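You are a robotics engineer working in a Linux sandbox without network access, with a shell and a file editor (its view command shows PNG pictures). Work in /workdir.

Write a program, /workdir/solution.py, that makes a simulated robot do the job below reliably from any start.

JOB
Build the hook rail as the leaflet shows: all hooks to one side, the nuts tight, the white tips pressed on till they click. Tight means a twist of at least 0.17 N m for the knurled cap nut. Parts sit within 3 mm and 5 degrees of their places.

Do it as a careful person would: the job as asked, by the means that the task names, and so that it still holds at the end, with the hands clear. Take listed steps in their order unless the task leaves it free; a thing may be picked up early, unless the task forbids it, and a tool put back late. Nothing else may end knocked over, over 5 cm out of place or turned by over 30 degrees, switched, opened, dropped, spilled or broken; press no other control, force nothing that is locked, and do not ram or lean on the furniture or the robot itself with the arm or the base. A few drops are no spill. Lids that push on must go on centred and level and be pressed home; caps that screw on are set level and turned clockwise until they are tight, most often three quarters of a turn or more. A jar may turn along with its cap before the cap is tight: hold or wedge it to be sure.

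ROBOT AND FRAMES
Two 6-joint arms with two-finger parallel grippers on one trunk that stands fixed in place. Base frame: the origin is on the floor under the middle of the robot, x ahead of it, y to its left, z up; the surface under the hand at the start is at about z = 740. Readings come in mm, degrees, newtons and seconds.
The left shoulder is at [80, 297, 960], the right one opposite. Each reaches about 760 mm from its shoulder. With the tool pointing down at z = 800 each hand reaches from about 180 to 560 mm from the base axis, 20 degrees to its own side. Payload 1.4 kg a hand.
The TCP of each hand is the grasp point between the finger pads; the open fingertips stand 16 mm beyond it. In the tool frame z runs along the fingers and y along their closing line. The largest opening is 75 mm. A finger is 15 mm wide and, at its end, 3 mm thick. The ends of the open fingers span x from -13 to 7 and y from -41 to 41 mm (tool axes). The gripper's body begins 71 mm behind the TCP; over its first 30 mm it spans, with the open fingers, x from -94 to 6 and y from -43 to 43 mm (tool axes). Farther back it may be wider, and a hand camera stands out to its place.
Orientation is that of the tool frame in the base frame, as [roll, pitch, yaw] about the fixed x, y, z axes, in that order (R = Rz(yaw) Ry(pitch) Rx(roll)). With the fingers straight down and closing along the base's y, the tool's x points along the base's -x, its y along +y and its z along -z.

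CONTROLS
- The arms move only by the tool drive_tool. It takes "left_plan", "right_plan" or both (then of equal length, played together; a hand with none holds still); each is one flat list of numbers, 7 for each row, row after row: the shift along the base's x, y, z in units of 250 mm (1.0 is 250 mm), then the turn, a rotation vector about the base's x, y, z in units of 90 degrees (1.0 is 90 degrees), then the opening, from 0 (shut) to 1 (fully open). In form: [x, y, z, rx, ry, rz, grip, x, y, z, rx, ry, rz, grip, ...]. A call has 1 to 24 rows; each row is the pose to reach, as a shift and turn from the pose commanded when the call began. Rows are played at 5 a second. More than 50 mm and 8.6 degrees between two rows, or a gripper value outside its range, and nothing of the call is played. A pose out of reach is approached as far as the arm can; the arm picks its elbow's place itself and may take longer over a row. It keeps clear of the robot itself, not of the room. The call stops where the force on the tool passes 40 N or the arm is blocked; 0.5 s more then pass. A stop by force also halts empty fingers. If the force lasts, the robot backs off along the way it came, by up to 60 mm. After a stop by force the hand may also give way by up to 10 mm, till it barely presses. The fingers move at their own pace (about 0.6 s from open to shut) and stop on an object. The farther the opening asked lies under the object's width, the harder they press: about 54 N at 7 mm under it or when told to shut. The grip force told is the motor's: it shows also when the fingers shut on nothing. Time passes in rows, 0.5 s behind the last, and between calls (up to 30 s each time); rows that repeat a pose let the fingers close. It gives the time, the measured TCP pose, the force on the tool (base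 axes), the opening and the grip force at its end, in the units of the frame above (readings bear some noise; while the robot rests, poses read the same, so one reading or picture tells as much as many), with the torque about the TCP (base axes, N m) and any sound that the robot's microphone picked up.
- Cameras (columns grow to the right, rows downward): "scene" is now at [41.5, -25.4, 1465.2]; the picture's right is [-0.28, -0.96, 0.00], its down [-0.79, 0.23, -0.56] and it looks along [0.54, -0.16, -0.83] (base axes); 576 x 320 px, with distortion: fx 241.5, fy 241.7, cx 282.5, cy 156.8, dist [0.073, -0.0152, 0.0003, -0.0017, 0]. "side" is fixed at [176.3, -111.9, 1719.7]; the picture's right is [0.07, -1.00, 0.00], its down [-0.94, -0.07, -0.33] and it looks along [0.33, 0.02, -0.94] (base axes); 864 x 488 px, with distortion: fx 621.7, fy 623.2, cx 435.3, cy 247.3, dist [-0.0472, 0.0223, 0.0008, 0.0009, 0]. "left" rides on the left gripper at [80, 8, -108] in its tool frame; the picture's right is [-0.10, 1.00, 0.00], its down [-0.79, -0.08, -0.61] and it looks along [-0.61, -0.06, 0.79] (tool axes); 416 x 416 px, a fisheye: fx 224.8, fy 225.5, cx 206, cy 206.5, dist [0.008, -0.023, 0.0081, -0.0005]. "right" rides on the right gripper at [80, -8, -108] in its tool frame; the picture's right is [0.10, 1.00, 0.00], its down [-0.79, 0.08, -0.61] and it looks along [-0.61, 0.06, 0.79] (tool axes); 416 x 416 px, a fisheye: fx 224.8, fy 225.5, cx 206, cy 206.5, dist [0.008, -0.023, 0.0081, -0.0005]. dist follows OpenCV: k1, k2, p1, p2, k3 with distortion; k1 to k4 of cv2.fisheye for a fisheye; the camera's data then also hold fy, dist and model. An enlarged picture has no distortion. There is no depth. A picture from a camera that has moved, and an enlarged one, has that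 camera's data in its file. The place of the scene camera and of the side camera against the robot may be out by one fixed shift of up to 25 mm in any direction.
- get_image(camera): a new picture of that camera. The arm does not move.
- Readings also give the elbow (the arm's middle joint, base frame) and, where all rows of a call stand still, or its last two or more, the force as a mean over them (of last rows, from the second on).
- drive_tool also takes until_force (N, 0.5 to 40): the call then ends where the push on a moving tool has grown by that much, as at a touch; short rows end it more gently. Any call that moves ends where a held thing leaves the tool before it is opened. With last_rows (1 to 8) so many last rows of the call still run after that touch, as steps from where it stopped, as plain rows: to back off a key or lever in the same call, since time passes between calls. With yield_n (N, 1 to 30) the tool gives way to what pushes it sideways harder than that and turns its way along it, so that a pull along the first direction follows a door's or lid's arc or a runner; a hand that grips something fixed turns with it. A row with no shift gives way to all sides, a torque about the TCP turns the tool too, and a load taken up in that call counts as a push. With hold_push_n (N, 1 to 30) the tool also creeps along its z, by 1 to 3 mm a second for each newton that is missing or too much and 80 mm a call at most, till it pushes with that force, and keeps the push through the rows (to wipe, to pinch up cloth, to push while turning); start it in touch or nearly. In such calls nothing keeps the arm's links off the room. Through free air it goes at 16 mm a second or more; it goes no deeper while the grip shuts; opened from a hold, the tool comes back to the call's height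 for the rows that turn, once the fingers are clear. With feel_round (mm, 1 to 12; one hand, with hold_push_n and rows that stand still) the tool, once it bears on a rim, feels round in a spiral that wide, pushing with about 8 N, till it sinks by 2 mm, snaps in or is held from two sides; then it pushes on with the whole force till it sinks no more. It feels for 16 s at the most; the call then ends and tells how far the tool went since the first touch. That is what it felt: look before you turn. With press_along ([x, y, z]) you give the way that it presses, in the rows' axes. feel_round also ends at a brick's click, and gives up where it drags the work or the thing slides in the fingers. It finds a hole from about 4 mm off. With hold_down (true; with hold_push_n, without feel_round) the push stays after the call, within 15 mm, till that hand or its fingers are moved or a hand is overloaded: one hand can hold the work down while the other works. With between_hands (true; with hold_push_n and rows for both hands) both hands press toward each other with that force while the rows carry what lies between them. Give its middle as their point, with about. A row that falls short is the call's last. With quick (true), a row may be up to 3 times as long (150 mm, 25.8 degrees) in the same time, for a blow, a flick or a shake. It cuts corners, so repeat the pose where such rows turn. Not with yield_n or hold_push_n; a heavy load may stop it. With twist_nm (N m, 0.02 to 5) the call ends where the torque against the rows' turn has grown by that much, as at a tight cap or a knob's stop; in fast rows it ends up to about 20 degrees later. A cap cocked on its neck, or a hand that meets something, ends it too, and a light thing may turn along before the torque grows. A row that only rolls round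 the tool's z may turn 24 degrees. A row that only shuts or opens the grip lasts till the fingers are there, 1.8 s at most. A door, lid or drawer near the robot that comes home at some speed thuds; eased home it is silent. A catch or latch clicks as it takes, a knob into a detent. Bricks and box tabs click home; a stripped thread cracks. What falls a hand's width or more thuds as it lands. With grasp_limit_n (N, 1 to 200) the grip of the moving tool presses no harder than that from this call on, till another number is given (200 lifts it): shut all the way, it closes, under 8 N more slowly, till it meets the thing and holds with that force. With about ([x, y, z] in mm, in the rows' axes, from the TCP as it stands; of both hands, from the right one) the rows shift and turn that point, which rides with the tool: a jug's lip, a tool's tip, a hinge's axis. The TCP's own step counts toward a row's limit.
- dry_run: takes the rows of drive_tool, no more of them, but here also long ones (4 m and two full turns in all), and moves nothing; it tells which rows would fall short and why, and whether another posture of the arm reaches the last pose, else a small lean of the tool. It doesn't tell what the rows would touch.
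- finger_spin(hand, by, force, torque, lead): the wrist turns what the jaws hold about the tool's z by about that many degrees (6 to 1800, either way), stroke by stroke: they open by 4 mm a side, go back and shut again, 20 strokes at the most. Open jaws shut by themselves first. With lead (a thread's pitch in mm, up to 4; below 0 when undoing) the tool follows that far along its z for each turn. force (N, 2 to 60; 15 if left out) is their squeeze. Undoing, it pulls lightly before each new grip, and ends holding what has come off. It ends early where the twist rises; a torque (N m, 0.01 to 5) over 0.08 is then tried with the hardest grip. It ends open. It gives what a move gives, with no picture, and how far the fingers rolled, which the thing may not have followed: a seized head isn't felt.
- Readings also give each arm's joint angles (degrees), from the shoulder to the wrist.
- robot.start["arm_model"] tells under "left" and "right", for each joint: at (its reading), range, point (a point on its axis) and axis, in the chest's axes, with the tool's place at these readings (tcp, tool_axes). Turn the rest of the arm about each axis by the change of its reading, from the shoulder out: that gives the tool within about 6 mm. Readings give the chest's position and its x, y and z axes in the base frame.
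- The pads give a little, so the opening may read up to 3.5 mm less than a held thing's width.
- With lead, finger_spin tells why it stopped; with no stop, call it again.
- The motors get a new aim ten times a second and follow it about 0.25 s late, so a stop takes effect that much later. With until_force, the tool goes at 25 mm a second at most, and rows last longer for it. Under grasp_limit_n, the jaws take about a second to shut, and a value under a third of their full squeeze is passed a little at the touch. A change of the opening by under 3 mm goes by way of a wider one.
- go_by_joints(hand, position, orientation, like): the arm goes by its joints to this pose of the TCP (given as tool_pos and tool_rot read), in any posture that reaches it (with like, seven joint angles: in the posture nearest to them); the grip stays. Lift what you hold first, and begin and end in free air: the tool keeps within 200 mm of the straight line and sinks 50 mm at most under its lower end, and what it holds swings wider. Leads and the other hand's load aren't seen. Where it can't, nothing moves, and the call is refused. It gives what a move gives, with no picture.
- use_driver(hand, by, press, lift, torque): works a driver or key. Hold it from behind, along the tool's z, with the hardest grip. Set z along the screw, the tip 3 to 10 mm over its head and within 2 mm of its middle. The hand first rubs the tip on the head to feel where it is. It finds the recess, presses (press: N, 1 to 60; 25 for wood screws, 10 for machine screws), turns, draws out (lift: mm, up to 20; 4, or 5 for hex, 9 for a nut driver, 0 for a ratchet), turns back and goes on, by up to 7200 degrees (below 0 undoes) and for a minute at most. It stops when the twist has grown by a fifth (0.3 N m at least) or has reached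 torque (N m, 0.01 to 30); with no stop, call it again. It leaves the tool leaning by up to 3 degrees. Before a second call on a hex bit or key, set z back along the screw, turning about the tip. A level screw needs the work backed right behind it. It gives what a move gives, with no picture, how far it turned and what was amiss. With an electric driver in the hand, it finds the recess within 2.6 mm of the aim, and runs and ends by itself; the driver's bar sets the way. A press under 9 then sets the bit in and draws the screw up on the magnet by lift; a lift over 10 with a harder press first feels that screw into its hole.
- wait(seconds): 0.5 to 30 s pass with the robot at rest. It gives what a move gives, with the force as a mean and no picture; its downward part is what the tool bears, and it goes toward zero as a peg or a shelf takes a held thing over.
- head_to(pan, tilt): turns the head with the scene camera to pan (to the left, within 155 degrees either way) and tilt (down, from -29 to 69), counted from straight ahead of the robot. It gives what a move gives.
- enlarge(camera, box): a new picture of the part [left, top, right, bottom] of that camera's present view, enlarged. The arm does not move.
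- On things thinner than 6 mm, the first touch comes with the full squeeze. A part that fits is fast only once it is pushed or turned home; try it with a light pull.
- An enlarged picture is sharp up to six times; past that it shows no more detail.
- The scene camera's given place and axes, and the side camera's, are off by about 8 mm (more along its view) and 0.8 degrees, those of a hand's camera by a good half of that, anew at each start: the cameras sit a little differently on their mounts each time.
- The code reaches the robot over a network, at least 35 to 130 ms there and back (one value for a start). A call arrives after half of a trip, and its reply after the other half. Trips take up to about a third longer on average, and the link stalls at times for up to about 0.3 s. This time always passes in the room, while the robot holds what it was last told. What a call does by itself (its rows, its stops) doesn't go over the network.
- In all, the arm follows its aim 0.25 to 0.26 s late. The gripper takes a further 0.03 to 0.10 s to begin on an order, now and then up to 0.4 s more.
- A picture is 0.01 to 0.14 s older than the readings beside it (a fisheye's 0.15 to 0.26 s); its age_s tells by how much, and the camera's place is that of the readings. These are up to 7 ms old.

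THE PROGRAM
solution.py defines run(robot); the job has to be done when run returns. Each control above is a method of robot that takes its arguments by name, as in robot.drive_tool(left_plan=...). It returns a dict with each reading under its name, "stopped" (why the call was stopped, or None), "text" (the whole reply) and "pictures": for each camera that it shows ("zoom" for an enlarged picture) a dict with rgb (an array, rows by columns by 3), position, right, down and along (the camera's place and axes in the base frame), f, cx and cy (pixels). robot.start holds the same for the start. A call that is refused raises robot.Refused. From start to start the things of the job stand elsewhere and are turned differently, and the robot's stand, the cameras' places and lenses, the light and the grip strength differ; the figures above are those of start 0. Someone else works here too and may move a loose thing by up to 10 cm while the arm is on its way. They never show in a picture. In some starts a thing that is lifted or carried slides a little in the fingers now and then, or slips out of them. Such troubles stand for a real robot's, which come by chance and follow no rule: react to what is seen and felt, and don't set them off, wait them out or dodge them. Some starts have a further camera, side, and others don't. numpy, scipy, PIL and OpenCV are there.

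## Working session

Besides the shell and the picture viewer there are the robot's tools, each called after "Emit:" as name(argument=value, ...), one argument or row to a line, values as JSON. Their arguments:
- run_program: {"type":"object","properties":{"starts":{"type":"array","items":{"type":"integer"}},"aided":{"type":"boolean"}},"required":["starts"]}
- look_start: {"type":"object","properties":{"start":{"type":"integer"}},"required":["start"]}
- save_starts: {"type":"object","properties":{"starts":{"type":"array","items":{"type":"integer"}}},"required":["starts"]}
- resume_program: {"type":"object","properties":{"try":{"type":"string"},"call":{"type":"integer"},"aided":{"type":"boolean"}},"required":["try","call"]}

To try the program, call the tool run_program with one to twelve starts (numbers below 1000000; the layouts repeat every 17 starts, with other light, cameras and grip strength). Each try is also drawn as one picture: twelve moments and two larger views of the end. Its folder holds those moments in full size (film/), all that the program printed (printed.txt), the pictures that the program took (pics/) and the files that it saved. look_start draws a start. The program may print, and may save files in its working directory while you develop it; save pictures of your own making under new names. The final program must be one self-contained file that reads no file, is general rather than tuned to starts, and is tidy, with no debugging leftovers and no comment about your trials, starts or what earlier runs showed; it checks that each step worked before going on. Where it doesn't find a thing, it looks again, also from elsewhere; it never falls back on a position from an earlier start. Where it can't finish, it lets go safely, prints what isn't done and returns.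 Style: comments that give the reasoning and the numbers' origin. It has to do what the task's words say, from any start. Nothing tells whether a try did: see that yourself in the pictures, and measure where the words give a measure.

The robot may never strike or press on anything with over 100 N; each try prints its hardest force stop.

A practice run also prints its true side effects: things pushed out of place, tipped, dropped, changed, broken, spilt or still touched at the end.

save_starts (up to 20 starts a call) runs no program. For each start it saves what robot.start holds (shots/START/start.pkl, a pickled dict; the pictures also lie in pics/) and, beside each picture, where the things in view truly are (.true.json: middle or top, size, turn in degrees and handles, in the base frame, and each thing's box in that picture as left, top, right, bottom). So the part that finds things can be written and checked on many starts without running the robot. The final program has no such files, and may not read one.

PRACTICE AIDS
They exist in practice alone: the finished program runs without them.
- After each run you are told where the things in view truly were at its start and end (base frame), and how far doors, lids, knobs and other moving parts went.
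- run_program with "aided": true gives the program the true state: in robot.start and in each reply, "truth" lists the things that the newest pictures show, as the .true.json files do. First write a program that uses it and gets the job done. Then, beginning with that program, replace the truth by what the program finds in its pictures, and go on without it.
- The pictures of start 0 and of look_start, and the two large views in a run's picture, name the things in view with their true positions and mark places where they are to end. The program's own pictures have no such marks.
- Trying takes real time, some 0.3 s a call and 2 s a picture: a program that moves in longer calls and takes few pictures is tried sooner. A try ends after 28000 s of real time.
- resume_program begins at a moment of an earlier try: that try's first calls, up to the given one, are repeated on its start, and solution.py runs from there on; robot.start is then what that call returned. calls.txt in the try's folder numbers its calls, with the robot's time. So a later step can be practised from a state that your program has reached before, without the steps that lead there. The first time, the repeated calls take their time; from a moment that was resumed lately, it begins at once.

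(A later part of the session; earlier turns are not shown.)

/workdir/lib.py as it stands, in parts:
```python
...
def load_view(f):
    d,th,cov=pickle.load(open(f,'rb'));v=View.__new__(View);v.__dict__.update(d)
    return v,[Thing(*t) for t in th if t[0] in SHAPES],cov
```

```bash
cd /workdir && cat src/20_view.py src/25_fit.py; cat lib.py tplan.py
```

```text
# ---------------------------------------------------------------- pictures

class View:
    """A picture, its lens, and where its camera stood (axes: right, down, along)."""

    def __init__(self, picture):
        self.rgb = np.asarray(picture["rgb"])
        self.size = np.array(self.rgb.shape[1::-1])
        u, _, vt = np.linalg.svd(np.array([picture["right"], picture["down"], picture["along"]]).T)
        self.axes, self.pos = u @ vt, np.array(picture["position"], float)
        self.focal = np.array([picture["f"], picture.get("fy", picture["f"])], float)
        self.centre = np.array([picture["cx"], picture["cy"]], float)
        self.dist = picture.get("dist")
        self.fisheye = picture.get("model") == "fisheye"
        self.joints = self.tool = None            # a hand's picture: see Arm.place

    def pixels(self, points):
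        seen = (points - self.pos) @ self.axes
        if self.fisheye:
            side = np.maximum(norm(seen[..., :2]), 1e-9)
            a = np.arctan2(side, seen[..., 2])
            bent = a * (1 + sum(k * a ** (2 * i + 2) for i, k in enumerate(self.dist)))
            xy = seen[..., :2] * (bent / side)[..., None]
        else:
            xy = seen[..., :2] / np.maximum(seen[..., 2:], 1e-3)
            if self.dist is not None:
                r2 = np.minimum((xy ** 2).sum(-1, keepdims=True), 3.0)
                xy = xy * (1 + self.dist[0] * r2 + self.dist[1] * r2 ** 2)
        return xy * self.focal + self.centre

    def shows(self, pixels, border=2):
        inside = ((pixels >= border) & (pixels <= self.size - 1 - border)).all(-1)
        if self.fisheye:                          # the corners lie outside the lens's circle
            inside &= norm(pixels - self.centre) < 0.56 * self.size[0]
        return inside

    def box(self, points, least):
        """The box for enlarge that holds these points, at least that wide."""
        px = self.pixels(points)
        shape = self.size / self.size[0]
        width = min(max(least, *((px.max(0) - px.min(0)) / shape)), self.size[0])
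        half = width * shape / 2
        middle = np.clip((px.max(0) + px.min(0)) / 2, half, self.size - half)
        return [int(round(v)) for v in (*(middle - half), *(middle + half))]


    def crop(self, points, margin):
        """The part that shows these points and that many pixels around them."""
        px = self.pixels(np.atleast_2d(points))
        low = np.clip(px.min(0) - margin, 0, self.size - 8).astype(int)
        high = np.clip(px.max(0) + margin, low + 8, self.size).astype(int)
        part = copy.copy(self)
        part.rgb, part.size, part.centre = self.rgb[low[1]:high[1], low[0]:high[0]], high - low, self.centre - low
        return part


# ---------------------------------------------------------------- fitting a shape to a picture

DIRECTIONS = 12          # edge directions told apart in the coarse search
CLEAR_EDGE = 0.12        # a step of this share of the brightness counts as a full edge
DARK = 25.0              # added to the brightness, so that grain in black doesn't count


def outline(view, thing, step, cover):
    """The thing's edge points within the picture, their pixels and unit normals."""
    points, ways = thing.edges(view.pos, step, cover)
    px = view.pixels(points)
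    along = unit(view.pixels(points + 0.05 * ways) - px)
    inside = view.shows(px, 3)
    return points[inside], px[inside], (along[:, ::-1] * [1, -1])[inside]


def motion(view, thing, points):
    """Pixels that these points move for each mm of shift and degree of turn of the thing."""
    moves = [np.broadcast_to(e, points.shape) for e in np.eye(3)]
    moves += [np.radians(np.cross(e, points - thing.pos)) for e in np.eye(3)]
    px = view.pixels(points)
    return np.stack([(view.pixels(points + 0.01 * m) - px) / 0.01 for m in moves], -1)


def edge_maps(view, shrink):
    """For each direction, how clearly an edge runs that way near each pixel (0 to 1)."""
    image = cv2.GaussianBlur(view.rgb.astype(np.float32), (0, 0), 0.4 + 0.6 * shrink)
    small = cv2.warpAffine(np.log(image + DARK), np.diag([1 / shrink] * 3)[:2], tuple((view.size / shrink).astype(int)))
    dy, dx = np.gradient(small, axis=(0, 1))
    xx, yy, xy = (dx * dx).mean(2), (dy * dy).mean(2), (dx * dy).mean(2)
    maps = []
    for a in np.arange(DIRECTIONS) * 2 * np.pi / DIRECTIONS:
        across = np.sqrt(np.maximum((xx - yy) * np.cos(a) + 2 * xy * np.sin(a), 0))
        maps.append(3 * across / (3 * across + CLEAR_EDGE))
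    return np.array(maps, np.float32)


def candidates(view, thing, reach, turns=(0,), grain=0.7, step=1.5, cover=(), level=True):
    """Slide the outline over the picture, up to `reach` mm and at each of these turns, and
    give the three places where it meets the most edges. With `level` the thing keeps its height."""
    middle = thing.edges(view.pos, 4 * step)[0].mean(0)
    rates = motion(view, thing, middle)[:, :3] * [1, 1, 0 if level else 1]
    scale = np.linalg.norm(rates, 2)
    shrink = max(1.0, grain * scale)
    half = int(np.ceil(reach * scale / shrink))
    maps = np.pad(edge_maps(view, shrink), ((0, 0), (half, half + 2), (half, half + 2)))
    grid = np.stack(np.meshgrid(*[np.arange(-half, half + 1)] * 2), -1) * shrink
    shifts = grid @ np.linalg.pinv(rates).T
    # Of two equal matches the nearer one is the likelier.
    favour = np.where(norm(shifts) <= reach, 1 - 0.1 * (norm(shifts) / reach) ** 2, 0)
    scores = np.zeros((len(turns),) + favour.shape, np.float32)
    for angle, total in zip(turns, scores):
        _, px, normals = outline(view, thing.at(thing.pos, turn(2, angle) @ thing.axes), step, cover)
        kinds = np.round(heading(normals) / 180 * DIRECTIONS).astype(int) % DIRECTIONS
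        for kind, (x, y) in zip(kinds, np.round(px / shrink).astype(int)):
            total += maps[kind, y:y + 2 * half + 1, x:x + 2 * half + 1]
        total *= favour / max(len(px), 1)
    found = []
    while not found or len(found) < 3 and scores.max() > 0.75 * found[0].match:
        best = np.unravel_index(scores.argmax(), scores.shape)
        shift = shifts[best[1:]] * (scores[best] > 0)
        found.append(thing.at(thing.pos + shift, turn(2, turns[best[0]]) @ thing.axes))
        found[-1].match = scores[best]
        scores[:, norm(shifts - shift) < 3 * grain] = 0
    return found


def search(*arguments, **options):
    return candidates(*arguments, **options)[0]


def find_edges(image, px, normals, reach):
    """Across each outline point, the offset in pixels of the best edge and its clearness."""
    offsets = np.arange(-np.ceil(reach) - 2, np.ceil(reach) + 2.1, 0.5)
    profile = 0
    for aside in (-2, 0, 2):
        at = px[:, None] + normals[:, None] * offsets[:, None] + aside * (normals[:, ::-1] * [1, -1])[:, None]
        profile += cv2.remap(image, at.astype(np.float32), None, cv2.INTER_LINEAR, borderMode=cv2.BORDER_REPLICATE) / 3
    steps = norm(profile[:, 4:] - profile[:, :-4]) / (norm(profile).mean(1, keepdims=True) + np.sqrt(3) * DARK)
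    before, here, after = steps[:, :-2], steps[:, 1:-1], steps[:, 2:]
    clear = np.where((here >= before) & (here > after), 2 * here / (2 * here + CLEAR_EDGE), 0)
    exact = offsets[3:-3] + 0.25 * (before - after) / np.minimum(before - 2 * here + after, -1e-9)
    pick = np.arange(len(px)), (clear * np.exp(-0.5 * (offsets[3:-3] / reach) ** 2 * 2)).argmax(1)
    return np.clip(exact[pick], -2 * reach, 2 * reach), clear[pick]


def refine(views, thing, spread, step=0.8, cover=(), prior=None):
    """Draw the outline onto the nearest edges. `spread` is how far the pose may differ
    from the prior one: three shifts and three turns. The result's `match` is the share
    of its outline that lies on a clear edge."""
    prior = prior or thing
    spread = np.array(spread, float) + 1e-4
    images = [cv2.GaussianBlur(view.rgb.astype(np.float32), (0, 0), 1.0) for view in views]
    for reach_mm, least in ((1.0, 3), (0.7, 2.5), (0.5, 2), (0.4, 1.5), (0.3, 1.5), (0.3, 1.5)):
        found = [np.zeros((0, 9))]
        for view, image in zip(views, images):
            points, px, normals = outline(view, thing, step, cover)
            if len(points):
                rates = np.einsum("ni,nij->nj", normals, motion(view, thing, points))
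                reach = max(reach_mm * norm(rates[:, :3]).mean(), least)
                found.append(np.c_[(*find_edges(image, px, normals, reach), np.full(len(px), reach), rates)])
        found = np.concatenate(found)
        if len(found) < 10:
            return thing.at(thing.pos)
        (offsets, clear, reach), rates = found[:, :3].T, found[:, 3:]
        drift = np.r_[thing.pos - prior.pos, to_rotvec(thing.axes @ prior.axes.T)]
        change = np.zeros(6)
        for _ in range(4):
            misses = (offsets - rates @ change) / reach
            # Neighbouring points err alike, so the outline counts as 50 readings to a pixel.
            weights = clear ** 2 / (1 + (2 * misses) ** 2) ** 2 * 50 / len(found)
            change = np.linalg.solve((rates.T * weights) @ rates + np.diag(spread ** -2.0),
                                     (rates.T * weights) @ offsets - drift / spread ** 2)
        thing = thing.at(thing.pos + change[:3], from_rotvec(change[3:]) @ thing.axes)
    thing.match = np.mean((clear > 0.35) & (np.abs(misses) < 0.7))
    thing.soft = np.mean(clear * np.exp(-(misses * reach) ** 2))
    return thing


def best_fit(view, thing, reach, spread, turns=(0,), cover=(), level=True):
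    """The thing as this picture shows it, within `reach` mm of where it is expected."""
    fits = [refine([view], rough, spread, cover=cover, prior=rough if reach > 8 else thing)
            for rough in candidates(view, thing, reach, turns, grain=0.5, cover=cover, level=level)]
    found = max(fits, key=lambda fit: fit.match)
    found.view = view
    return found


def sight_line(found):
    """From the camera to the middle of what it saw of a thing. A fit gets this
    direction right even where reflections make it miss the distance by 5 mm."""
    return unit(found.edges(found.view.pos, 3.0)[0].mean(0) - found.view.pos)


def raised(found, rise):
    """The pose that looks the same in its picture but lies that much higher."""
    ray = sight_line(found)
    return found.at(found.pos + ray * rise / ray[2])


def crossing(fits, height):
    """Where the lines of sight of several fits meet, at about this height. The doubts are
    0.4 mm across a line (gear play), 4 mm along it, and 1.5 mm in the height."""
    weight = np.outer(UP, UP) / 1.5 ** 2
    total = weight @ UP * height
    for found in fits:
        ray = sight_line(found)
        own = np.eye(3) / 0.4 ** 2 + np.outer(ray, ray) * (1 / 4 ** 2 - 1 / 0.4 ** 2)
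        weight, total = weight + own, total + own @ found.pos
    return fits[-1].at(np.linalg.solve(weight, total))
import glob,pickle,json,sys
for f in sorted(glob.glob('/workdir/src/*.py')): exec(compile(open(f).read(),f,'exec'))
from PIL import Image
class Fake:
    def __init__(s,start): s.start=start
def load_pic(png):
    d=json.load(open(png[:-4]+'.json'));d['rgb']=np.array(Image.open(png).convert('RGB'));return d
def sheet(ims,cols,out='/workdir/pics/m.png',scale=1):
    ims=[cv2.resize(np.ascontiguousarray(i),None,fx=scale,fy=scale,interpolation=cv2.INTER_AREA if scale<1 else cv2.INTER_CUBIC) for i in ims]
    h=max(i.shape[0] for i in ims);w=max(i.shape[1] for i in ims)
    W=np.zeros((h*((len(ims)+cols-1)//cols),w*min(cols,len(ims)),3),np.uint8)
    for k,i in enumerate(ims): W[h*(k//cols):h*(k//cols)+i.shape[0],w*(k%cols):w*(k%cols)+i.shape[1]]=i
    Image.fromarray(W).save(out)
def draw(view,things,cover=(),gamma=.7,text='',step=.8,up=1):
    im=(255*(view.rgb/255.)**gamma).astype(np.uint8)
    if up!=1: im=cv2.resize(im,None,fx=up,fy=up,interpolation=cv2.INTER_CUBIC)
    for t in things:
        for x,y in (outline(view,t,step,cover)[1]+.5)*up-.5:
            im[int(round(y)),int(round(x))]=(255,0,0)
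    cv2.putText(im,text,(3,14),0,.45,(0,255,255),1)
    return im
np.set_printoptions(linewidth=200,suppress=True)
def tune(D,shape,p0,steps,rounds=3):
    """D: [views, thing, spread, cover]; joint Gauss-Newton by coordinate probing"""
    p=np.array(p0,float);steps=np.array(steps,float)
    def ev(p,keep=False):
        S=shape(p);c=0
        for e in D:
            r=refine(e[0],Thing(e[1].kind,e[1].pos,e[1].axes,S),e[2],cover=e[3]);c+=getattr(r,'soft',0)
            if keep: e[1]=r
        return c/len(D)
    for k in range(rounds):
        ev(p,True);c0=ev(p)
        for i in range(len(p)):
            for sg in (1,-1):
                moved=False
                while True:
                    q=p.copy();q[i]+=sg*steps[i];c=ev(q)
                    if c<=c0: break
                    p,c0,moved=q,c,True
                if moved: break
        print(k,p.round(2),round(c0,4),flush=True);steps*=.55
    ev(p,True)
    return p
def log(*a): pass
def show(*a,**k): pass
def load_view(f):
    d,th,cov=pickle.load(open(f,'rb'));v=View.__new__(View);v.__dict__.update(d)
    return v,[Thing(*t) for t in th if t[0] in SHAPES],cov
from lib import *
import time
def world(s):
    d=pickle.load(open(f'runs/007_start{s}/data.pkl','rb'));w=pickle.load(open('/tmp/worlds.pkl','rb'))[s]
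    P=Job(Fake(d['start']));R,L=P.right,P.left
    R.errors[6:9]=L.errors[6:9]=w['off']
    P.map=Survey([View(t) for t in d['tiles']])
    T=[Thing(*t) for t in w['things']];P.plate=T[-2];bar=T[-1];P.loose=T[:-2]+[bar];P.leaflet=Thing('leaflet',*w['leaf'][:2],[Hull(np.unique(w['leaf'][2],axis=0))])
    P.stand=P.map.stand()
    return P
def go(s):
    P=world(s);R,L=P.right,P.left
    t0=time.time();print('start',s,end=' ')
    for kind in ('spacer','bar','hook','nut','tip'):
        out=[]
        for seat in seats(kind):
            tg=P.on_plate(seat)
            c=sorted([p for p in P.loose if p.kind==kind],key=lambda p:norm(p.pos-R.base))
            if not c: continue
            part=c[0];txt=''
            for n in range(3):
                r=P.transfer(R,part,[(0,tg)],grips(kind,FITTING_TILTS))
                if r: txt+='F%d'%r[0].tilt+('(%d,%d)'%(r[0].turned,r[0].roll) if kind=='bar' else '');break
                if kind=='bar': txt+='NONE';break
                r=P.relay(part) if hasattr(P,'relay') else None
                if not r: txt+='NONE'+str(part.pos.round());break
                A,g,_,end=r
                txt+='%s%s%d>'%(A.side[0],'p'*(g.hold=='prong'),g.tilt);P.loose.remove(part);part=end;P.loose.append(part)
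            if kind=='nut' and hasattr(P,'spanner'):
                g,a,b=P.spanner(tg.at(tg.pos+7*UP));txt+='[%d:%d]'%(g.tilt,a-b)
            P.loose.remove(part);P.fitted.append(tg);out.append(txt)
        print('|',kind,*out,end=' ')
    print(round(time.time()-t0),flush=True)
if __name__=='__main__':
    for s in map(int,sys.argv[1:]): go(s)
```

```bash
cd /workdir && for s in 17 28; do grep -E "^(survey|cal|follow|STATE)" runs/022_start$s/log.txt | cut -c1-400 | head -6; done; echo; grep -vE "settle" runs/022_start25/log.txt | tail -40 | cut -c1-220
```

```text
survey 7.80 bar 583 -93, hook 611 -433, hook 459 -404, hook 425 -486, hook 350 -84, nut 717 136, nut 455 144, nut 450 196, nut 322 132, spacer 626 257, spacer 563 131, spacer 529 279, spacer 500 105, tip 597 -311, tip 385 -300, tip 301 -361, tip 283 46, [ 494.5 -160.5  740. ]
cal [  0.1   0.6  -0.2  -0.5  -3.1   0.9   4.6 -10.5   3.1  -0.8  -0.9  -0.6   0.    0.3   0.2] [ 493.7 -158.8  738.7] [0.7 0.4 0.9 1.8 1.1 1.3 0.5 0.5 0.8 1.7 2.  2.3 0.3 0.8 1.4 1.5 1.3 1.7 0.7 3.3] [-0.1 -0.5  0.9]
cal [  0.1  -0.1   0.6   1.2   2.3  -1.   11.3 -29.9   1.4   0.1  -0.6   0.2   0.2  -0.2   0.4] [ 494.  -158.   738.7] [0.5 1.3 0.8 1.6 0.5 2.5 1.4 1.  2.1] [0.1 0.2]
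STATE spacer 429.40 call 239 {'drive_tool': [163, 396.0], 'head_to': [1, 1.6], 'get_image': [3, 4.4], 'enlarge': [72, 95.9]}
follow [ 0.1 -2.6  1.3] 1.95 0.47
survey 436.90 bar 583 -93, hook 611 -433, hook 459 -404, hook 425 -485, hook 350 -84, nut 717 137, nut 455 144, nut 450 196, nut 324 132, tip 597 -311, tip 385 -300, tip 301 -361, tip 283 46, [ 493.9 -161.3  738.7]
survey 8.40 bar 599 -348, hook 699 -616, hook 427 -593, hook 331 -455, hook 349 -376, nut 500 134, nut 359 134, nut 346 -218, nut 331 -74, spacer 598 -80, spacer 590 -9, spacer 500 38, spacer 331 16, tip 616 -562, tip 504 -431, tip 400 -119, tip 282 -215, [ 477.7 -208.2  740. ]
cal [ 0.1  0.1 -0.7 -2.4  0.2 -0.5 -9.4 -3.2  0.5 -0.2 -1.5  0.   0.3  0.3 -0.2] [ 479.2 -207.7  738.7] [0.5 0.8 1.  0.8 1.8 0.9 0.8 1.4 0.6 2.  2.1 1.9 0.8 1.5 2.9 1.9 1.8 2.8 0.7] [ 3.2  0.3 -3.3]
STATE spacer 252.00 call 159 {'drive_tool': [103, 258.7000000000001], 'head_to': [1, 1.5], 'get_image': [2, 2.9], 'enlarge': [53, 75.2]}
follow [-1.  -1.6  1.3] 0.42 0.53
survey 259.40 bar 599 -348, hook 699 -616, hook 427 -593, hook 331 -455, hook 349 -376, nut 500 134, nut 359 134, nut 345 -218, nut 331 -74, tip 616 -562, tip 504 -431, tip 400 -119, tip 282 -215, [ 478.5 -207.9  738.7]
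follow [-1.6  0.4  1.3] -0.37 0.41

peck 0 1.50 depth -3.69 [-1.3 -0.2] [0.  0.6 1.2]
peck 0 -1.50 depth 19.88 [0.8 0.6] [ 1.6  0.  -0.5]
shake 20.46 [ 1.4 -0. ] [0.3 0.5 1.8]
shake 20.76 [1.1 0.5] [ 1.3 -0.2  2.1]
shake 20.48 [1.4 0.1] [-0.5  0.1  1.9]
shake 20.57 [1.2 0.3] [-0.6 -0.8  1.5]
shake 20.57 [1. 0.] [0.8 0.7 1.9]
shake 20.58 [1.  0.1] [-0.8 -1.3 -0.7]
SETBACK a bar sticks on its way down 479.40
FAILED Traceback (most recent call last):
  File "solution.py", line 1614, in build
    self.fit(seat)
    ~~~~~~~~^^^^^^
  File "solution.py", line 1580, in fit
    self.slip_on(kind, meeting)
    ~~~~~~~~~~~~^^^^^^^^^^^^^^^
  File "solution.py", line 1494, in slip_on
    raise Setback("a %s sticks on its way down" % kind)
<run_path>.Setback: a bar sticks on its way down

During handling of the above exception, another exception occurred:

Traceback (most recent call last):
  File "solution.py", line 1673, in run
    Job(Timed(robot)).build();log('DONE')
    ~~~~~~~~~~~~~~~~~~~~~~~^^
  File "solution.py", line 1620, in build
    self.recover()
    ~~~~~~~~~~~~^^
  File "solution.py", line 1601, in recover
    self.set_down(arm, spot, look=False)
    ~~~~~~~~~~~~~^^^^^^^^^^^^^^^^^^^^^^^
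  File "solution.py", line 1306, in set_down
    self.travel(arm, drawn_back(holding(arm.load, spot), HOVER))
                                ~~~~~~~^^^^^^^^^^^^^^^^
  File "solution.py", line 1320, in holding
    axes = place.axes @ load.axes.T
           ^^^^^^^^^^
AttributeError: 'NoneType' object has no attribute 'axes'
```

```bash
cd /workdir && for s in 18 19 20 21 22 23 24 25 26 27; do echo $s; grep -A32 "== fetch bar" runs/022_start$s/log.txt | grep -v settle | awk '/== (fetch|relay).* hook/{exit} {print}' | cut -c1-200; done
```

```text
18
== fetch bar 0 90 0 [ 499.  -119.2  754. ] 0.80 243.50
look bar [-3.  -2.1 -2. ] [-3.  -2.1 -2. ] -0.08 0.72
look bar [-0.2  0.4  2.5] [-0.2  0.4  2.5] 0.36 0.71
shut 29.20 [-1.7 -1.7  1.7] [ 1.   0.2 -0.5]
held 29.20 [-0.5  0.2  1.1] [-0.1 -0.9 -0. ] 0.99
held 29.20 [ 0.  0. -0.] [-0.4  0.  -0. ] 0.88
pin [ 1.2 -3.  -0.3] 0.69
peck 0 0 depth 29.78 [0.4 0.3] [1.8 2.  0.8]
STATE bar 283.70 call 168 {'drive_tool': [104, 288.40000000000003], 'head_to': [1, 0.9], 'get_image': [2, 3.1], 'enlarge': [61, 91.39999999999998]}
19
== fetch bar -5 -90 4 [ 568.9 -112.1  754. ] 4.29 360.60
look bar [ 0.9  3.1 -0.9] [ 0.9  3.1 -0.9] 0.41 0.62
look bar [0.3 0.9 0.4] [0.3 0.9 0.4] -0.39 0.41
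shut 29.50 [-2.3 -1.   1.1] [-0.1 -0.1 -0.4]
held 29.50 [ 0.6 -0.2  3. ] [ 0.9 -2.   0.4] 0.96
held 29.50 [-0.1  0.2  0.1] [-0.1 -0.  -0.2] 0.85
pin [ 0.5  1.8 -0.2] 0.51
peck 0 0 depth 32.73 [0.7 0.6] [-1.5 -0.6 -0.1]
STATE bar 401.40 call 235 {'drive_tool': [152, 363.6], 'head_to': [1, 1.3], 'get_image': [3, 4.8], 'enlarge': [79, 102.80000000000001]}
20
21
== fetch bar 0 90 0 [ 537.2 -147.7  754. ] 0.53 236.80
look bar [ 0.7 -0.4 -0.7] [ 0.7 -0.4 -0.7] -0.43 0.72
look bar [ 0.2 -1.3  0.9] [ 0.2 -1.3  0.9] 0.15 0.48
shut 29.40 [3.5 1.6 4. ] [-0.3  0.7 -0.7]
held 29.40 [-0.8 -0.2  0.6] [ 0.2 -1.6 -0.3] 0.75
held 29.40 [0.2 0.2 0.7] [-0.2  1.5 -0.2] 0.44
pin [ 1.5 -0.7 -0.4] 0.81
peck 0 0 depth 16.29 [-1.  -0.1] [ 1.8  0.6 -1.9]
shake 23.60 [-1.   0.3] [-3.4  0.3  0.2]
shake 23.25 [-1.1  1.4] [-0.8  0.   1.5]
shake 23.77 [-0.9 -0.3] [-2.2  0.3  1.6]
shake 23.50 [-0.9  0.4] [ 2.  -0.5  3. ]
shake 31.15 [-0.9  1.5] [-2.  -0.2  0.2]
STATE bar 296.70 call 179 {'drive_tool': [114, 301.7], 'head_to': [1, 0.9], 'get_image': [2, 3.8], 'enlarge': [62, 90.40000000000002]}
22
== fetch bar -5 -90 0 [ 590.1 -177.   754. ] -1.06 234.40
look bar [-2.6  0.7 -1.1] [-2.6  0.7 -1.1] 0.44 0.64
look bar [0.1 0.1 0.9] [0.1 0.1 0.9] -0.28 0.61
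shut 29.40 [0.2 0.2 3. ] [-0.1  0.1 -0.3]
held 29.40 [1.4 0.1 2.4] [ 0.5 -1.1 -0. ] 0.98
held 29.40 [-0.   0.   0.1] [-0.1  0.1  0. ] 0.91
pin [1.2 1.8 0.2] 0.70
peck 0 0 depth 24.22 [-0.   0.7] [ 1.5 -0.1  1.3]
shake 32.54 [-0. -1.] [-2.   0.9  3.7]
STATE bar 280.00 call 170 {'drive_tool': [106, 284.4], 'head_to': [1, 1.4], 'get_image': [2, 2.7], 'enlarge': [61, 85.2]}
23
== fetch bar 0 90 0 [ 485.5 -131.7  754. ] 3.81 235.60
look bar [-0.1  0.5 -0.3] [-0.1  0.5 -0.3] -0.79 0.75
look bar [ 0.  -0.9  1.1] [ 0.  -0.9  1.1] -0.02 0.90
shut 29.50 [-0.1 -0.2  2.2] [ 0.2 -0.3 -0.2]
held 29.50 [ 1.3 -0.1  0.8] [-0.9 -0.1 -0. ] 0.98
held 29.50 [ 0.  -0.   0.1] [ 0.   0.1 -0. ] 0.91
pin [ 0.6 -3.9 -0.5] 0.60
peck 0 0 depth -0.92 [0.4 0.9] [0.  0.5 0.6]
peck 1.50 0 depth -1.22 [-0.3  2.2] [0.5 0.4 2.2]
peck -1.50 0 depth -1.33 [ 0.3 -0.5] [ 0.1 -0.3  0.7]
peck 0 1.50 depth -1.23 [-1.2  0.4] [-0.5  0.7  0.5]
peck 0 -1.50 depth -1.30 [2.2 0.1] [-0.8  0.2  1.3]
peck 3 0 depth -1.47 [0.5 4.3] [-0.6 -0.4  0.2]
peck -3 0 depth -1.24 [-0.2 -3.7] [-1.   1.   0.6]
peck 1.70 1.70 depth -1.63 [-2.1  0.8] [ 0.2  0.2 -0.1]
peck -1.70 -1.70 depth -1.13 [ 1.6 -1.3] [0.7 0.5 2. ]
peck 1.70 -1.70 depth 30.47 [1.5 2.2] [0.  0.9 2.2]
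STATE bar 319.10 call 194 {'drive_tool': [131, 336.90000000000015], 'head_to': [1, 1.4], 'get_image': [2, 2.6], 'enlarge': [60, 80.89999999999999]}
24
== fetch bar 0 -90 0 [ 548.8 -123.6  754. ] -1.28 239.10
look bar [ 0.4 -0.2  0.1] [ 0.4 -0.2  0.1] 0.07 0.75
look bar [ 0.8 -1.5 -0.9] [ 0.8 -1.5 -0.9] -0.19 0.86
shut 29.40 [-3.1 -1.8  0.1] [-0.6 -0.2 -1.1]
held 29.40 [ 1.3 -0.3  0.6] [ 0.5 -0.5 -0. ] 0.98
held 29.40 [ 0.2 -0.2 -0.4] [1.9 0.3 0.1] 0.94
pin [ 0.2  1.8 -0.5] 0.58
peck 0 0 depth -0.64 [-0.8 -0.2] [-2.3  0.4  0.1]
peck 1.50 0 depth -0.94 [-0.2 -2.5] [1.9 1.1 3.3]
peck -1.50 0 depth 2.25 [0.5 2. ] [ 1.4  0.2 -2.8]
peck 0 1.50 depth 0.98 [1.2 1.5] [-1.8 -1.1 -0.5]
peck 0 -1.50 depth 22.67 [-0.2  1. ] [-0.4  0.7  2. ]
shake 30.09 [-0.3  0.5] [ 2.2 -1.1  3. ]
STATE bar 305.60 call 182 {'drive_tool': [117, 308.79999999999995], 'head_to': [1, 1.7], 'get_image': [2, 2.9], 'enlarge': [62, 90.19999999999997]}
25
== fetch bar 10 90 -4 [548.4 -72.2 754. ] 4.09 398.70
look bar [-2.7 -0.4 -0.8] [-2.7 -0.4 -0.8] -0.47 0.77
look bar [-0.4  0.3 -0.8] [-0.4  0.3 -0.8] -0.05 0.86
shut 29.20 [0.9 0.4 2.8] [-0.3  0.1  2.3]
held 29.20 [ 0.4 -0.3 -0.9] [ 1.   0.7 -0.3] 0.76
held 29.20 [ 0.2 -0.  -0.3] [ 0.1  0.2 -0.1] 0.76
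pin [ 0.2 -1.8 -1.6] 0.65
peck 0 0 depth -3.26 [ 0.4 -0.1] [ 0.3 -0.4  1.3]
peck 1.50 0 depth -3.24 [-0.1  1.5] [0.9 0.6 2.7]
peck -1.50 0 depth -3.50 [-0.4 -0.9] [3.4 1.1 2.1]
peck 0 1.50 depth -3.69 [-1.3 -0.2] [0.  0.6 1.2]
peck 0 -1.50 depth 19.88 [0.8 0.6] [ 1.6  0.  -0.5]
shake 20.46 [ 1.4 -0. ] [0.3 0.5 1.8]
shake 20.76 [1.1 0.5] [ 1.3 -0.2  2.1]
shake 20.48 [1.4 0.1] [-0.5  0.1  1.9]
shake 20.57 [1.2 0.3] [-0.6 -0.8  1.5]
shake 20.57 [1. 0.] [0.8 0.7 1.9]
shake 20.58 [1.  0.1] [-0.8 -1.3 -0.7]
SETBACK a bar sticks on its way down 479.40
FAILED Traceback (most recent call last):
  File "solution.py", line 1614, in build
    self.fit(seat)
    ~~~~~~~~^^^^^^
  File "solution.py", line 1580, in fit
    self.slip_on(kind, meeting)
26
== fetch bar 0 -90 4 [ 583.4 -108.8  754. ] -0.47 318.20
look bar [-1.7  0.2 -1.2] [-1.7  0.2 -1.2] -0.01 0.75
look bar [0.1 0.8 1. ] [0.1 0.8 1. ] -0.35 0.66
shut 29.60 [3.6 0.1 3.5] [-0.7  0.5 -0.7]
held 29.60 [ 1.7 -0.2  1.7] [ 3.  -1.5 -0.1] 0.99
held 29.60 [ 0.2 -0.2 -0.4] [2.3 0.2 0.1] 0.95
pin [ 1.   1.4 -0.5] 0.76
peck 0 0 depth 30.93 [-0.9  0.9] [0.7 0.6 1.9]
STATE bar 359.00 call 213 {'drive_tool': [135, 329.09999999999997], 'head_to': [1, 1.3], 'get_image': [3, 5.5], 'enlarge': [74, 98.6]}
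27
== fetch bar 0 90 0 [ 473.7 -150.1  754. ] -1.69 265.90
look bar [ 2.4 -2.4 -0.8] [ 2.4 -2.4 -0.8] 0.41 0.78
look bar [-0.3 -1.1  1.1] [-0.3 -1.1  1.1] 0.09 0.82
shut 29.40 [1.4 1.9 3.9] [-1.  -0.1  0.1]
held 29.40 [-1.4  0.1  0.3] [-0.4 -0.7 -0.1] 0.99
held 29.40 [-0.  0.  0.] [-0.2  0.1  0. ] 0.91
pin [ 2.6 -3.4 -0.3] 0.56
peck 0 0 depth -1.55 [-1.1  0.4] [0.5 0.3 1.4]
peck 1.50 0 depth 29.67 [-0.2  2.1] [0.6 0.9 0.8]
STATE bar 310.30 call 194 {'drive_tool': [117, 306.90000000000003], 'head_to': [2, 2.0999999999999996], 'get_image': [3, 4.1], 'enlarge': [72, 102.3]}
```

```bash
cd /workdir && grep -vE "settle" runs/022_start20/log.txt | sed -n '8,200p' | cut -c1-330 | grep -vE "^(  File|    )" | head -90
```

```text
== fetch spacer 0 0.00 0.00 [368.8 -31.  740. ] 39.92 91.80
look spacer [-6.4 -0.8 -0.8] [-6.7 -0.9 -0.1] 0.00 0.64
look spacer [ 0.1 -0.5 -0.3] [ 0.3 -0.1 -0.6] 0.00 0.84
shut 17.80 [-0.8  0.5  2.7] [-0.4 -0.   0. ]
held 17.80 [-0.   0.3  0.7] [-0.4  1.9 -0.1] 0.95
STOP right stopped in row 2 (right hand): the held thing left the tool; the commanded pose is now the measured one [462.9 -10.2 833.1] [0.1 0.8 0.5]
SETBACK the right hand was stopped on its way 112.50
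follow [7.1 2.7 0.8] 0.19 0.63
survey 122.70 bar 557 -90, hook 623 -346, hook 609 -481, hook 395 -564, hook 298 -339, nut 689 101, nut 584 145, nut 529 228, nut 444 115, nut 335 71, spacer 626 39, spacer 410 178, spacer 374 132, tip 621 -136, tip 365 -93, tip 332 128, tip 264 8, [ 464.9 -139.9  739.2]
== fetch spacer 0 0.00 0.00 [373.6 132.3 740. ] 30.12 122.70
look spacer [-4.3 -0.8 -0.7] [-4.6 -0.7 -0.1] 0.00 0.76
look spacer [ 0.4 -0.4 -0.5] [ 0.  -0.1  0.1] 0.00 0.78
shut 17.80 [ 0.9 -0.3  2.5] [1.1 1.3 1.6]
held 17.50 [0.1 0.2 2.3] [ 0.3  1.4 -0. ] 0.95
held 17.50 [-0.   0.1  0.7] [-0.5  0.1  0.1] 0.97
pin [-6.1 -1.7 -0. ] 0.66
touch 2.81 [3.2 2.6 2.6]
peck 0 0 depth 48.35 [-0.4 -0.9] [2.8 2.4 4.1]
== fetch spacer 20 0.00 0.00 [410.3 177.7 740. ] 31.48 173.70
look spacer [-5.7 -1.9 -1.6] [-6.6 -2.6 -0.3] 0.00 0.74
look spacer [-0.1  0.6 -1.8] [-0.4 -0.1 -0.5] 0.00 0.81
shut 18.50 [0.  0.4 2.9] [ 0.5 -0.   0.4]
held 18.50 [-0.5  0.4  2.1] [-0.9  1.2  0.3] 0.92
held 18.50 [-0.1  0.   0.2] [-0. -0. -0.] 0.91
pin [-2.7  0.2 -0.4] 0.62
touch 1.24 [-0.1 -0.2  2.8]
peck 0 0 depth 1.00 [-0.6 -0.2] [0.2 0.1 0.8]
peck 1.50 0 depth -0.25 [1.8 1.2] [-0.1 -0.9  0.6]
peck -1.50 0 depth 4.13 [-1.3 -1.1] [ 0.2 -0.8 -0.8]
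peck 0 1.50 depth 0.02 [-0.1  1.3] [-0.6  0.4  1.2]
peck 0 -1.50 depth 0.77 [ 0.8 -1.4] [ 0.1  0.4 -0.6]
peck 3 0 depth 0.05 [3.  1.3] [0.7 1.2 1.3]
peck -3 0 depth 48.25 [-1.9 -1.8] [-1.2  0.1  0.2]
== relay right spacer spacer 35 0.00 [625.9  38.9 740. ] [340. -20. 740.] 239.20
look spacer [-8.5 -3.9 -6. ] [-13.9  -5.6  -1.7] 0.00 0.78
look spacer [ 5.4  1.4 -4.4] [ 3.5  0.7 -2.9] 0.00 0.83
shut 18.20 [-1.1 -0.4  1.6] [0.  1.  1.1]
held 18.20 [-0.4  0.1  3.2] [-0.   1.4 -0. ] 0.94
held 18.20 [-0.4  0.1  0.6] [-0.1 -0.1  0.1] 0.97
set down True [ 1.2  1.  -0.4]
== fetch spacer 0 0.00 0.00 [341.2 -19.  740. ] 11.84 265.60
look spacer [-0.9  0.8 -0.1] [-0.9  0.7 -0. ] 0.00 0.76
look spacer [ 0.1 -0.8  0.1] [ 0.4 -0.1 -0.6] 0.00 0.86
shut 18.20 [-0.4 -0.1  2.1] [-0.3  0.6 -0.9]
held 18.20 [0.6 0.3 0.7] [-0.5  1.9 -0. ] 0.93
STOP right stopped in row 9 (right hand): the held thing left the tool; the commanded pose is now the measured one [398.4 -70.3 854.6] [ 2.   1.1 -0.6]
SETBACK the right hand was stopped on its way 284.40
follow [4.4 1.2 0.8] -1.74 0.59
survey 291.20 bar 557 -90, hook 623 -346, hook 609 -481, hook 395 -564, hook 298 -340, nut 689 101, nut 584 145, nut 529 228, nut 444 115, nut 256 35, spacer 344 -17, tip 621 -136, tip 365 -93, tip 332 128, tip 264 8, [ 464.9 -139.9  739.2]
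== fetch spacer 0 0.00 0.00 [344.2 -17.1 740. ] 20.11 291.20
look spacer [-6.6 -0.4 -0.5] [-6.8 -0.5 -0.1] 0.00 0.75
look spacer [ 0.7 -0.4  0.1] [ 0.6 -0.1 -0.5] 0.00 0.88
shut 17.80 [-1.7 -0.9 -0.4] [-0.9 -0.4 -1.1]
held 17.50 [-0.4  0.3 -0.9] [-0.2  2.1 -0. ] 0.93
held 17.50 [-0.1  0.   0.1] [-0.1  0.1 -0. ] 0.92
pin [-7.2 -2.9  0.6] 0.75
touch 2.15 [-0.5  0.  -0.1]
peck 0 0 depth 48.49 [-0.8 -0.5] [ 0.6 -0.2  1.3]
SETBACK no spacer is in sight and in reach 339.70
follow [4.3 1.6 0.8] 1.84 0.45
survey 348.70 bar 557 -90, hook 623 -346, hook 609 -481, hook 395 -564, hook 298 -340, nut 689 101, nut 584 145, nut 529 229, nut 444 115, nut 254 35, tip 621 -136, tip 365 -93, tip 332 128, tip 264 8, [ 464.1 -140.6  739.2]
SETBACK no spacer is in sight and in reach 348.70
follow [ 0.  -0.1  0.8] -0.03 0.43
survey 348.70 bar 557 -90, hook 623 -346, hook 609 -481, hook 395 -564, hook 298 -339, nut 689 101, nut 584 145, nut 529 228, nut 444 115, nut 254 35, tip 622 -136, tip 365 -93, tip 332 128, tip 264 8, [ 464.1 -140.6  739.2]
SETBACK no spacer is in sight and in reach 348.70
follow [-0.  -0.   0.8] 0.00 0.44
survey 348.70 bar 557 -90, hook 623 -346, hook 609 -481, hook 395 -564, hook 298 -339, nut 689 101, nut 584 145, nut 530 229, nut 444 115, nut 254 35, tip 621 -136, tip 365 -93, tip 332 128, tip 264 8, [ 464.1 -140.7  739.2]
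SETBACK no spacer is in sight and in reach 348.70
follow [ 0.  -0.   0.8] 0.01 0.44
survey 348.70 bar 557 -90, hook 623 -346, hook 609 -481, hook 395 -564, hook 298 -339, nut 689 101, nut 584 145, nut 529 228, nut 444 115, nut 254 35, tip 622 -136, tip 365 -93, tip 332 128, tip 264 8, [ 464.1 -140.7  739.2]
SETBACK no spacer is in sight and in reach 348.70
follow [-0.   0.   0.8] -0.01 0.45
survey 348.70 bar 557 -90, hook 623 -346, hook 609 -481, hook 395 -564, hook 298 -339, nut 689 101, nut 584 145, nut 529 228, nut 444 115, nut 254 35, tip 621 -136, tip 365 -93, tip 332 128, tip 264 8, [ 464.1 -140.6  739.2]
SETBACK no spacer is in sight and in reach 348.70
FAILED Traceback (most recent call last):
<run_path>.Setback: no spacer is in sight and in reach
```

```bash
cd /workdir && grep -vE "settle" runs/022_start23/log.txt | awk '/STATE bar/{p=1} p' | cut -c1-330 | grep -vE "^(  File|    )" | head -30; for s in 19 22; do grep -vE "settle" runs/022_start$s/log.txt | grep -B9 -A8 -m1 "SETBACK" | cut -c1-300; done
```

```text
STATE bar 319.10 call 194 {'drive_tool': [131, 336.90000000000015], 'head_to': [1, 1.4], 'get_image': [2, 2.6], 'enlarge': [60, 80.89999999999999]}
== fetch hook 0 180 0.00 [ 290.  -376.7  740. ] -176.19 319.10
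look hook [-3.5  2.3 -0.1] [-3.5  2.3 -0. ] 0.52 0.58
look hook [-0.1 -0.6  0.5] [ 0.2 -0.3 -0.3] 1.21 0.62
shut 18.80 [-0.6 -0.9  4. ] [-0.1  0.1 -1.6]
held 9.00 [1.8 0.2 1. ] [-0.4 -1.7  0.4] 0.26
SETBACK a hook does not lie in the hand as it should 338.50
STOP right stopped in row 1 (right hand): the held thing left the tool; the commanded pose is now the measured one [ 288.6 -374.7  809.6] [-0.1 -1.   0.7]
set down False [-0.6  1.  -7.2]
follow [0.2 2.1 0.1] 0.50 0.57
survey 353.10 hook 554 -294, hook 450 -434, hook 262 -415, hook 258 -502, nut 347 67, nut 291 -192, nut 245 -73, tip 544 -229, tip 544 104, tip 406 94, tip 223 -0, [ 383.7 -158.5  739.9]
== fetch hook 5 210 0.00 [ 262.2 -415.5  740. ] -175.69 353.10
look hook [-1.6  2.  -0. ] [-1.6  2.  -0. ] -8.01 0.26
SETBACK a hook is not where it was 367.60
follow [-0.1 -0.1  0.1] 0.09 0.58
survey 374.10 hook 554 -294, hook 451 -434, hook 264 -415, hook 258 -502, nut 353 67, nut 291 -192, nut 245 -73, tip 544 -229, tip 544 104, tip 406 94, tip 223 -0, [ 383.6 -158.6  739.9]
== relay right hook hook 0 30 [ 264.3 -415.2  740. ] [ 380. -540.  740.] 374.10
look hook [-5.1  0.7  0.2] [-5.   0.8  0. ] -9.52 0.28
SETBACK a hook is not where it was 391.80
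follow [-0.   0.   0.1] 0.03 0.58
survey 400.20 hook 554 -294, hook 451 -434, hook 262 -416, hook 258 -502, nut 348 66, nut 291 -192, nut 245 -73, tip 544 -229, tip 544 104, tip 406 94, tip 223 -0, [ 383.5 -158.6  739.9]
== fetch hook 5 210 0.00 [ 262.  -415.6  740. ] -175.57 400.20
look hook [-1.3  2.4  0. ] [-1.3  2.4  0. ] -8.14 0.25
SETBACK a hook is not where it was 414.90
follow [-0.   0.   0.1] 0.02 0.58
survey 421.40 hook 554 -294, hook 450 -434, hook 262 -416, hook 258 -502, nut 353 67, nut 291 -192, nut 245 -73, tip 544 -229, tip 544 104, tip 406 94, tip 223 -0, [ 383.5 -158.6  739.9]
== fetch hook 5 210 0.00 [ 262.  -415.7  740. ] -175.55 421.40
look hook [-1.1  2.3 -0. ] [-1.1  2.3 -0. ] -7.89 0.28
SETBACK a hook is not where it was 436.20
follow [ 0.  -0.   0.1] 0.00 0.58
held 18.70 [-2.  -0.1 -0.7] [ 0.1 -1.   0.7] 0.49
pin [-0.2  0.1  0.4] 0.82
touch -1.88 [-3.4 -0.7 -0.5]
peck 0 0 depth 22.42 [ 1.4 -0.2] [ 0.  -0.3  2.5]
shake 26.79 [1.1 0.5] [-0.7 -0.5  4.1]
== fetch hook 25 180 0.00 [ 604.4 -441.1  740. ] -175.47 565.80
look hook [-3.2  4.4 -0.3] [-3.4  4.5 -0.1] 0.07 0.40
look hook [ 0.2  0.7 -1.4] [-0.4  0.5 -0.2] 1.34 0.55
shut 0.00 [2.6 0.3 1.4] [ 1.5 -1.4  0.8]
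SETBACK the fingers missed a hook 581.10
follow [-0.6 -1.2  1.8] 0.08 0.55
survey 589.80 hook 609 -442, nut 671 76, nut 379 -29, nut 350 -189, nut 283 22, tip 404 -123, tip 370 -85, tip 285 -193, tip 267 -284, [ 475.7 -143.4  738.2]
== fetch hook 25 180 0.00 [ 609.1 -441.7  740. ] -175.39 589.80
look hook [-4.1  5.  -0.3] [-4.3  5.  -0.1] -1.62 0.40
look hook [ 0.9 -0.1 -1. ] [ 0.1  0.  -0.2] 2.05 0.53
shut 0.00 [-0.1 -0.5  0.9] [-0.1 -0.5  0.5]
SETBACK the fingers missed a hook 613.90
follow [-0.   0.1  1.8] 0.00 0.55
held 18.90 [-0.  -0.   0.2] [ 0.2 -0.  -0.2] 0.71
pin [-0.5  0.1  0.3] 0.77
touch 2.79 [1.  0.1 1.7]
peck 0 0 depth 21.98 [-0.4 -0.2] [-4.  -1.5 -0.3]
shake 26.55 [-0.6  0.3] [0.2 0.7 3.2]
== relay right hook hook 40 30 [ 689.3 -517.8  740. ] [ 320. -520.  740.] 480.30
look hook [-7.6  6.2 -0.2] [-7.8  6.3 -0.1] 0.23 0.43
look hook [-0.  -2.4 -1.2] [ 2.7 -2.9 -2.2] 1.25 0.47
shut 0.00 [ 1.  -0.1  0.6] [-0.2  0.1  0.3]
SETBACK the fingers missed a hook 497.60
follow [ 3.9 -0.3  0.6] -0.20 0.54
survey 506.80 hook 705 -524, nut 457 170, nut 358 -10, nut 314 -85, nut 299 178, tip 647 116, tip 585 53, tip 527 -544, tip 390 -399, [ 481.2 -177.5  739.4]
== relay right hook hook 48 30 [ 704.8 -523.9  740. ] [ 380. -540.  740.] 506.80
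look hook [-8.5  4.  -0.2] [-8.8  4.1 -0.1] 2.55 0.45
look hook [ 1.4 -0.7 -2. ] [ 1.7 -0.9 -1.4] -0.44 0.55
shut 0.00 [ 2.1  0.3 -0.2] [-0.2  0.9 -1.6]
SETBACK the fingers missed a hook 532.80
follow [ 0.  -0.   0.6] -0.00 0.54
```

```bash
cd /workdir && ls runs/022_start20 | grep map; ls runs/022_start23 | grep -E "map|hook" | grep jpg; python3 - <<'E'
import glob,cv2
f=sorted(glob.glob('runs/022_start20/v*map.pkl'))[1]
from lib import *
v,th,_=load_view(f)
im=(255*(np.clip(v.rgb,0,255)/255.)**.7).astype(np.uint8)
Image.fromarray(im).save('pics/m.png');print(im.shape)
E
```

```text
v000_map.jpg
v000_map.pkl
v028_map.jpg
v028_map.pkl
v046_map.jpg
v046_map.pkl
v052_map.jpg
v052_map.pkl
v053_map.jpg
v053_map.pkl
v054_map.jpg
v054_map.pkl
v055_map.jpg
v055_map.pkl
v056_map.jpg
v056_map.pkl
v000_map.jpg
v052_hook.jpg
v053_hook.jpg
v054_hook.jpg
v055_map.jpg
v056_hook.jpg
v057_map.jpg
v058_hook.jpg
v059_map.jpg
v060_hook.jpg
v061_map.jpg
v062_hook.jpg
v063_map.jpg
v064_hook.jpgTraceback (most recent call last):
  File "<stdin>", line 4, in <module>
  File "/workdir/lib.py", line 48, in load_view
    d,th,cov=pickle.load(open(f,'rb'));v=View.__new__(View);v.__dict__.update(d)
             ~~~~~~~~~~~^^^^^^^^^^^^^^
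_pickle.UnpicklingError: invalid load key, '\x0a'.
```

View /workdir/pics/m.png

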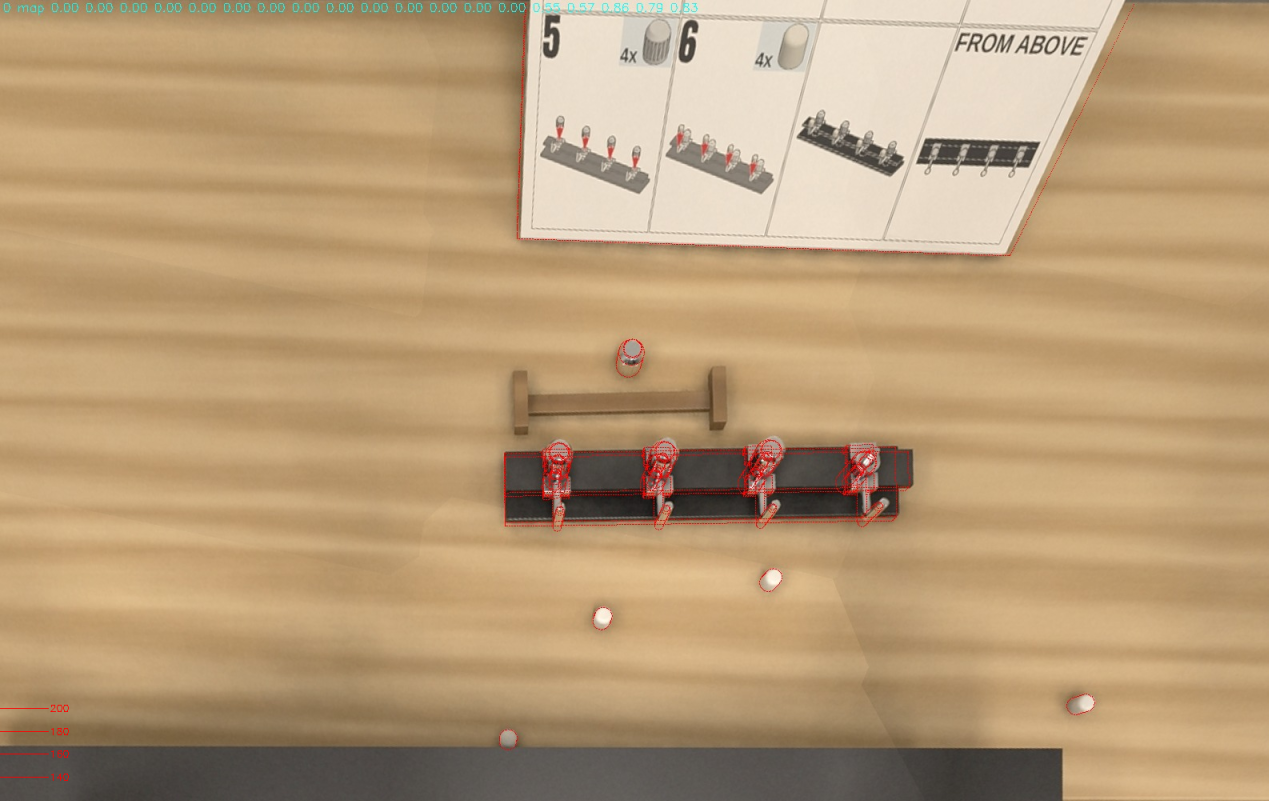

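```bash
cd /workdir && ls -la runs/022_start20 | head -20; ls -la runs/022_start20/*map*; du -sh runs/022_start2* ; head -c 300 runs/022_start20/v028_map.pkl | strings | head; ls runs/022_start21 | wc -l; ls runs/022_start21 | tail -5; ls runs/022_start21/pics | wc -l;  df -h . | tail -1
```

```text
total 66328
drwxr-xr-x  4 agent agent    4096 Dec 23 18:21 .
drwxr-xr-x 60 agent agent    4096 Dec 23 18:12 ..
-rw-r--r--  1 agent agent    5664 Jan  1  1970 calls.txt
drwxr-xr-x  2 agent agent    4096 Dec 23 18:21 film
-rw-r--r--  1 agent agent 1139447 Jan  1  1970 film.png
-rw-r--r--  1 agent agent    7490 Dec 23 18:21 log.txt
drwxr-xr-x  2 agent agent   12288 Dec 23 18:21 pics
-rw-r--r--  1 agent agent       0 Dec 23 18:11 printed.txt
-rw-r--r--  1 agent agent   88952 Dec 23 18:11 solution.py
-rw-r--r--  1 agent agent  205157 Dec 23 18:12 v000_map.jpg
-rw-r--r--  1 agent agent 4766563 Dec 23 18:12 v000_map.pkl
-rw-r--r--  1 agent agent   19425 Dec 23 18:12 v001_fingers.jpg
-rw-r--r--  1 agent agent  520197 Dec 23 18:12 v001_fingers.pkl
-rw-r--r--  1 agent agent   19191 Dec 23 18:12 v002_fingers.jpg
-rw-r--r--  1 agent agent  520197 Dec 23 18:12 v002_fingers.pkl
-rw-r--r--  1 agent agent   33924 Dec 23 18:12 v003_plate.jpg
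-rw-r--r--  1 agent agent  520256 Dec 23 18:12 v003_plate.pkl
-rw-r--r--  1 agent agent   21593 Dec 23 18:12 v004_stud.jpg
-rw-r--r--  1 agent agent  520840 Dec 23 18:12 v004_stud.pkl
-rw-r--r-- 1 agent agent  205157 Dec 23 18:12 runs/022_start20/v000_map.jpg
-rw-r--r-- 1 agent agent 4766563 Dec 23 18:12 runs/022_start20/v000_map.pkl
-rw-r--r-- 1 agent agent  203031 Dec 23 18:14 runs/022_start20/v028_map.jpg
-rw-r--r-- 1 agent agent 4766665 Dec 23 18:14 runs/022_start20/v028_map.pkl
-rw-r--r-- 1 agent agent  201325 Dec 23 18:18 runs/022_start20/v046_map.jpg
-rw-r--r-- 1 agent agent 4766665 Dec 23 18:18 runs/022_start20/v046_map.pkl
-rw-r--r-- 1 agent agent  201676 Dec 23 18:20 runs/022_start20/v052_map.jpg
-rw-r--r-- 1 agent agent 4766665 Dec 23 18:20 runs/022_start20/v052_map.pkl
-rw-r--r-- 1 agent agent  201682 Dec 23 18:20 runs/022_start20/v053_map.jpg
-rw-r--r-- 1 agent agent 4766665 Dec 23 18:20 runs/022_start20/v053_map.pkl
-rw-r--r-- 1 agent agent  201691 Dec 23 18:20 runs/022_start20/v054_map.jpg
-rw-r--r-- 1 agent agent 4766665 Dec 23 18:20 runs/022_start20/v054_map.pkl
-rw-r--r-- 1 agent agent  201664 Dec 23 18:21 runs/022_start20/v055_map.jpg
-rw-r--r-- 1 agent agent 4766665 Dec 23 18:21 runs/022_start20/v055_map.pkl
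-rw-r--r-- 1 agent agent  201882 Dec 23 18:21 runs/022_start20/v056_map.jpg
-rw-r--r-- 1 agent agent 4766665 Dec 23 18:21 runs/022_start20/v056_map.pkl
94M	runs/022_start20
151M	runs/022_start21
125M	runs/022_start22
112M	runs/022_start23
161M	runs/022_start24
78M	runs/022_start25
157M	runs/022_start26
193M	runs/022_start27
86M	runs/022_start28
256
v119_tip.pkl
v120_tip.jpg
v120_tip.pkl
v121_pin.jpg
v121_pin.pkl
272
/dev/vda        252G  4.4G   77G   6% /bash: strings: command not found
```

View /workdir/runs/022_start20/v028_map.jpg

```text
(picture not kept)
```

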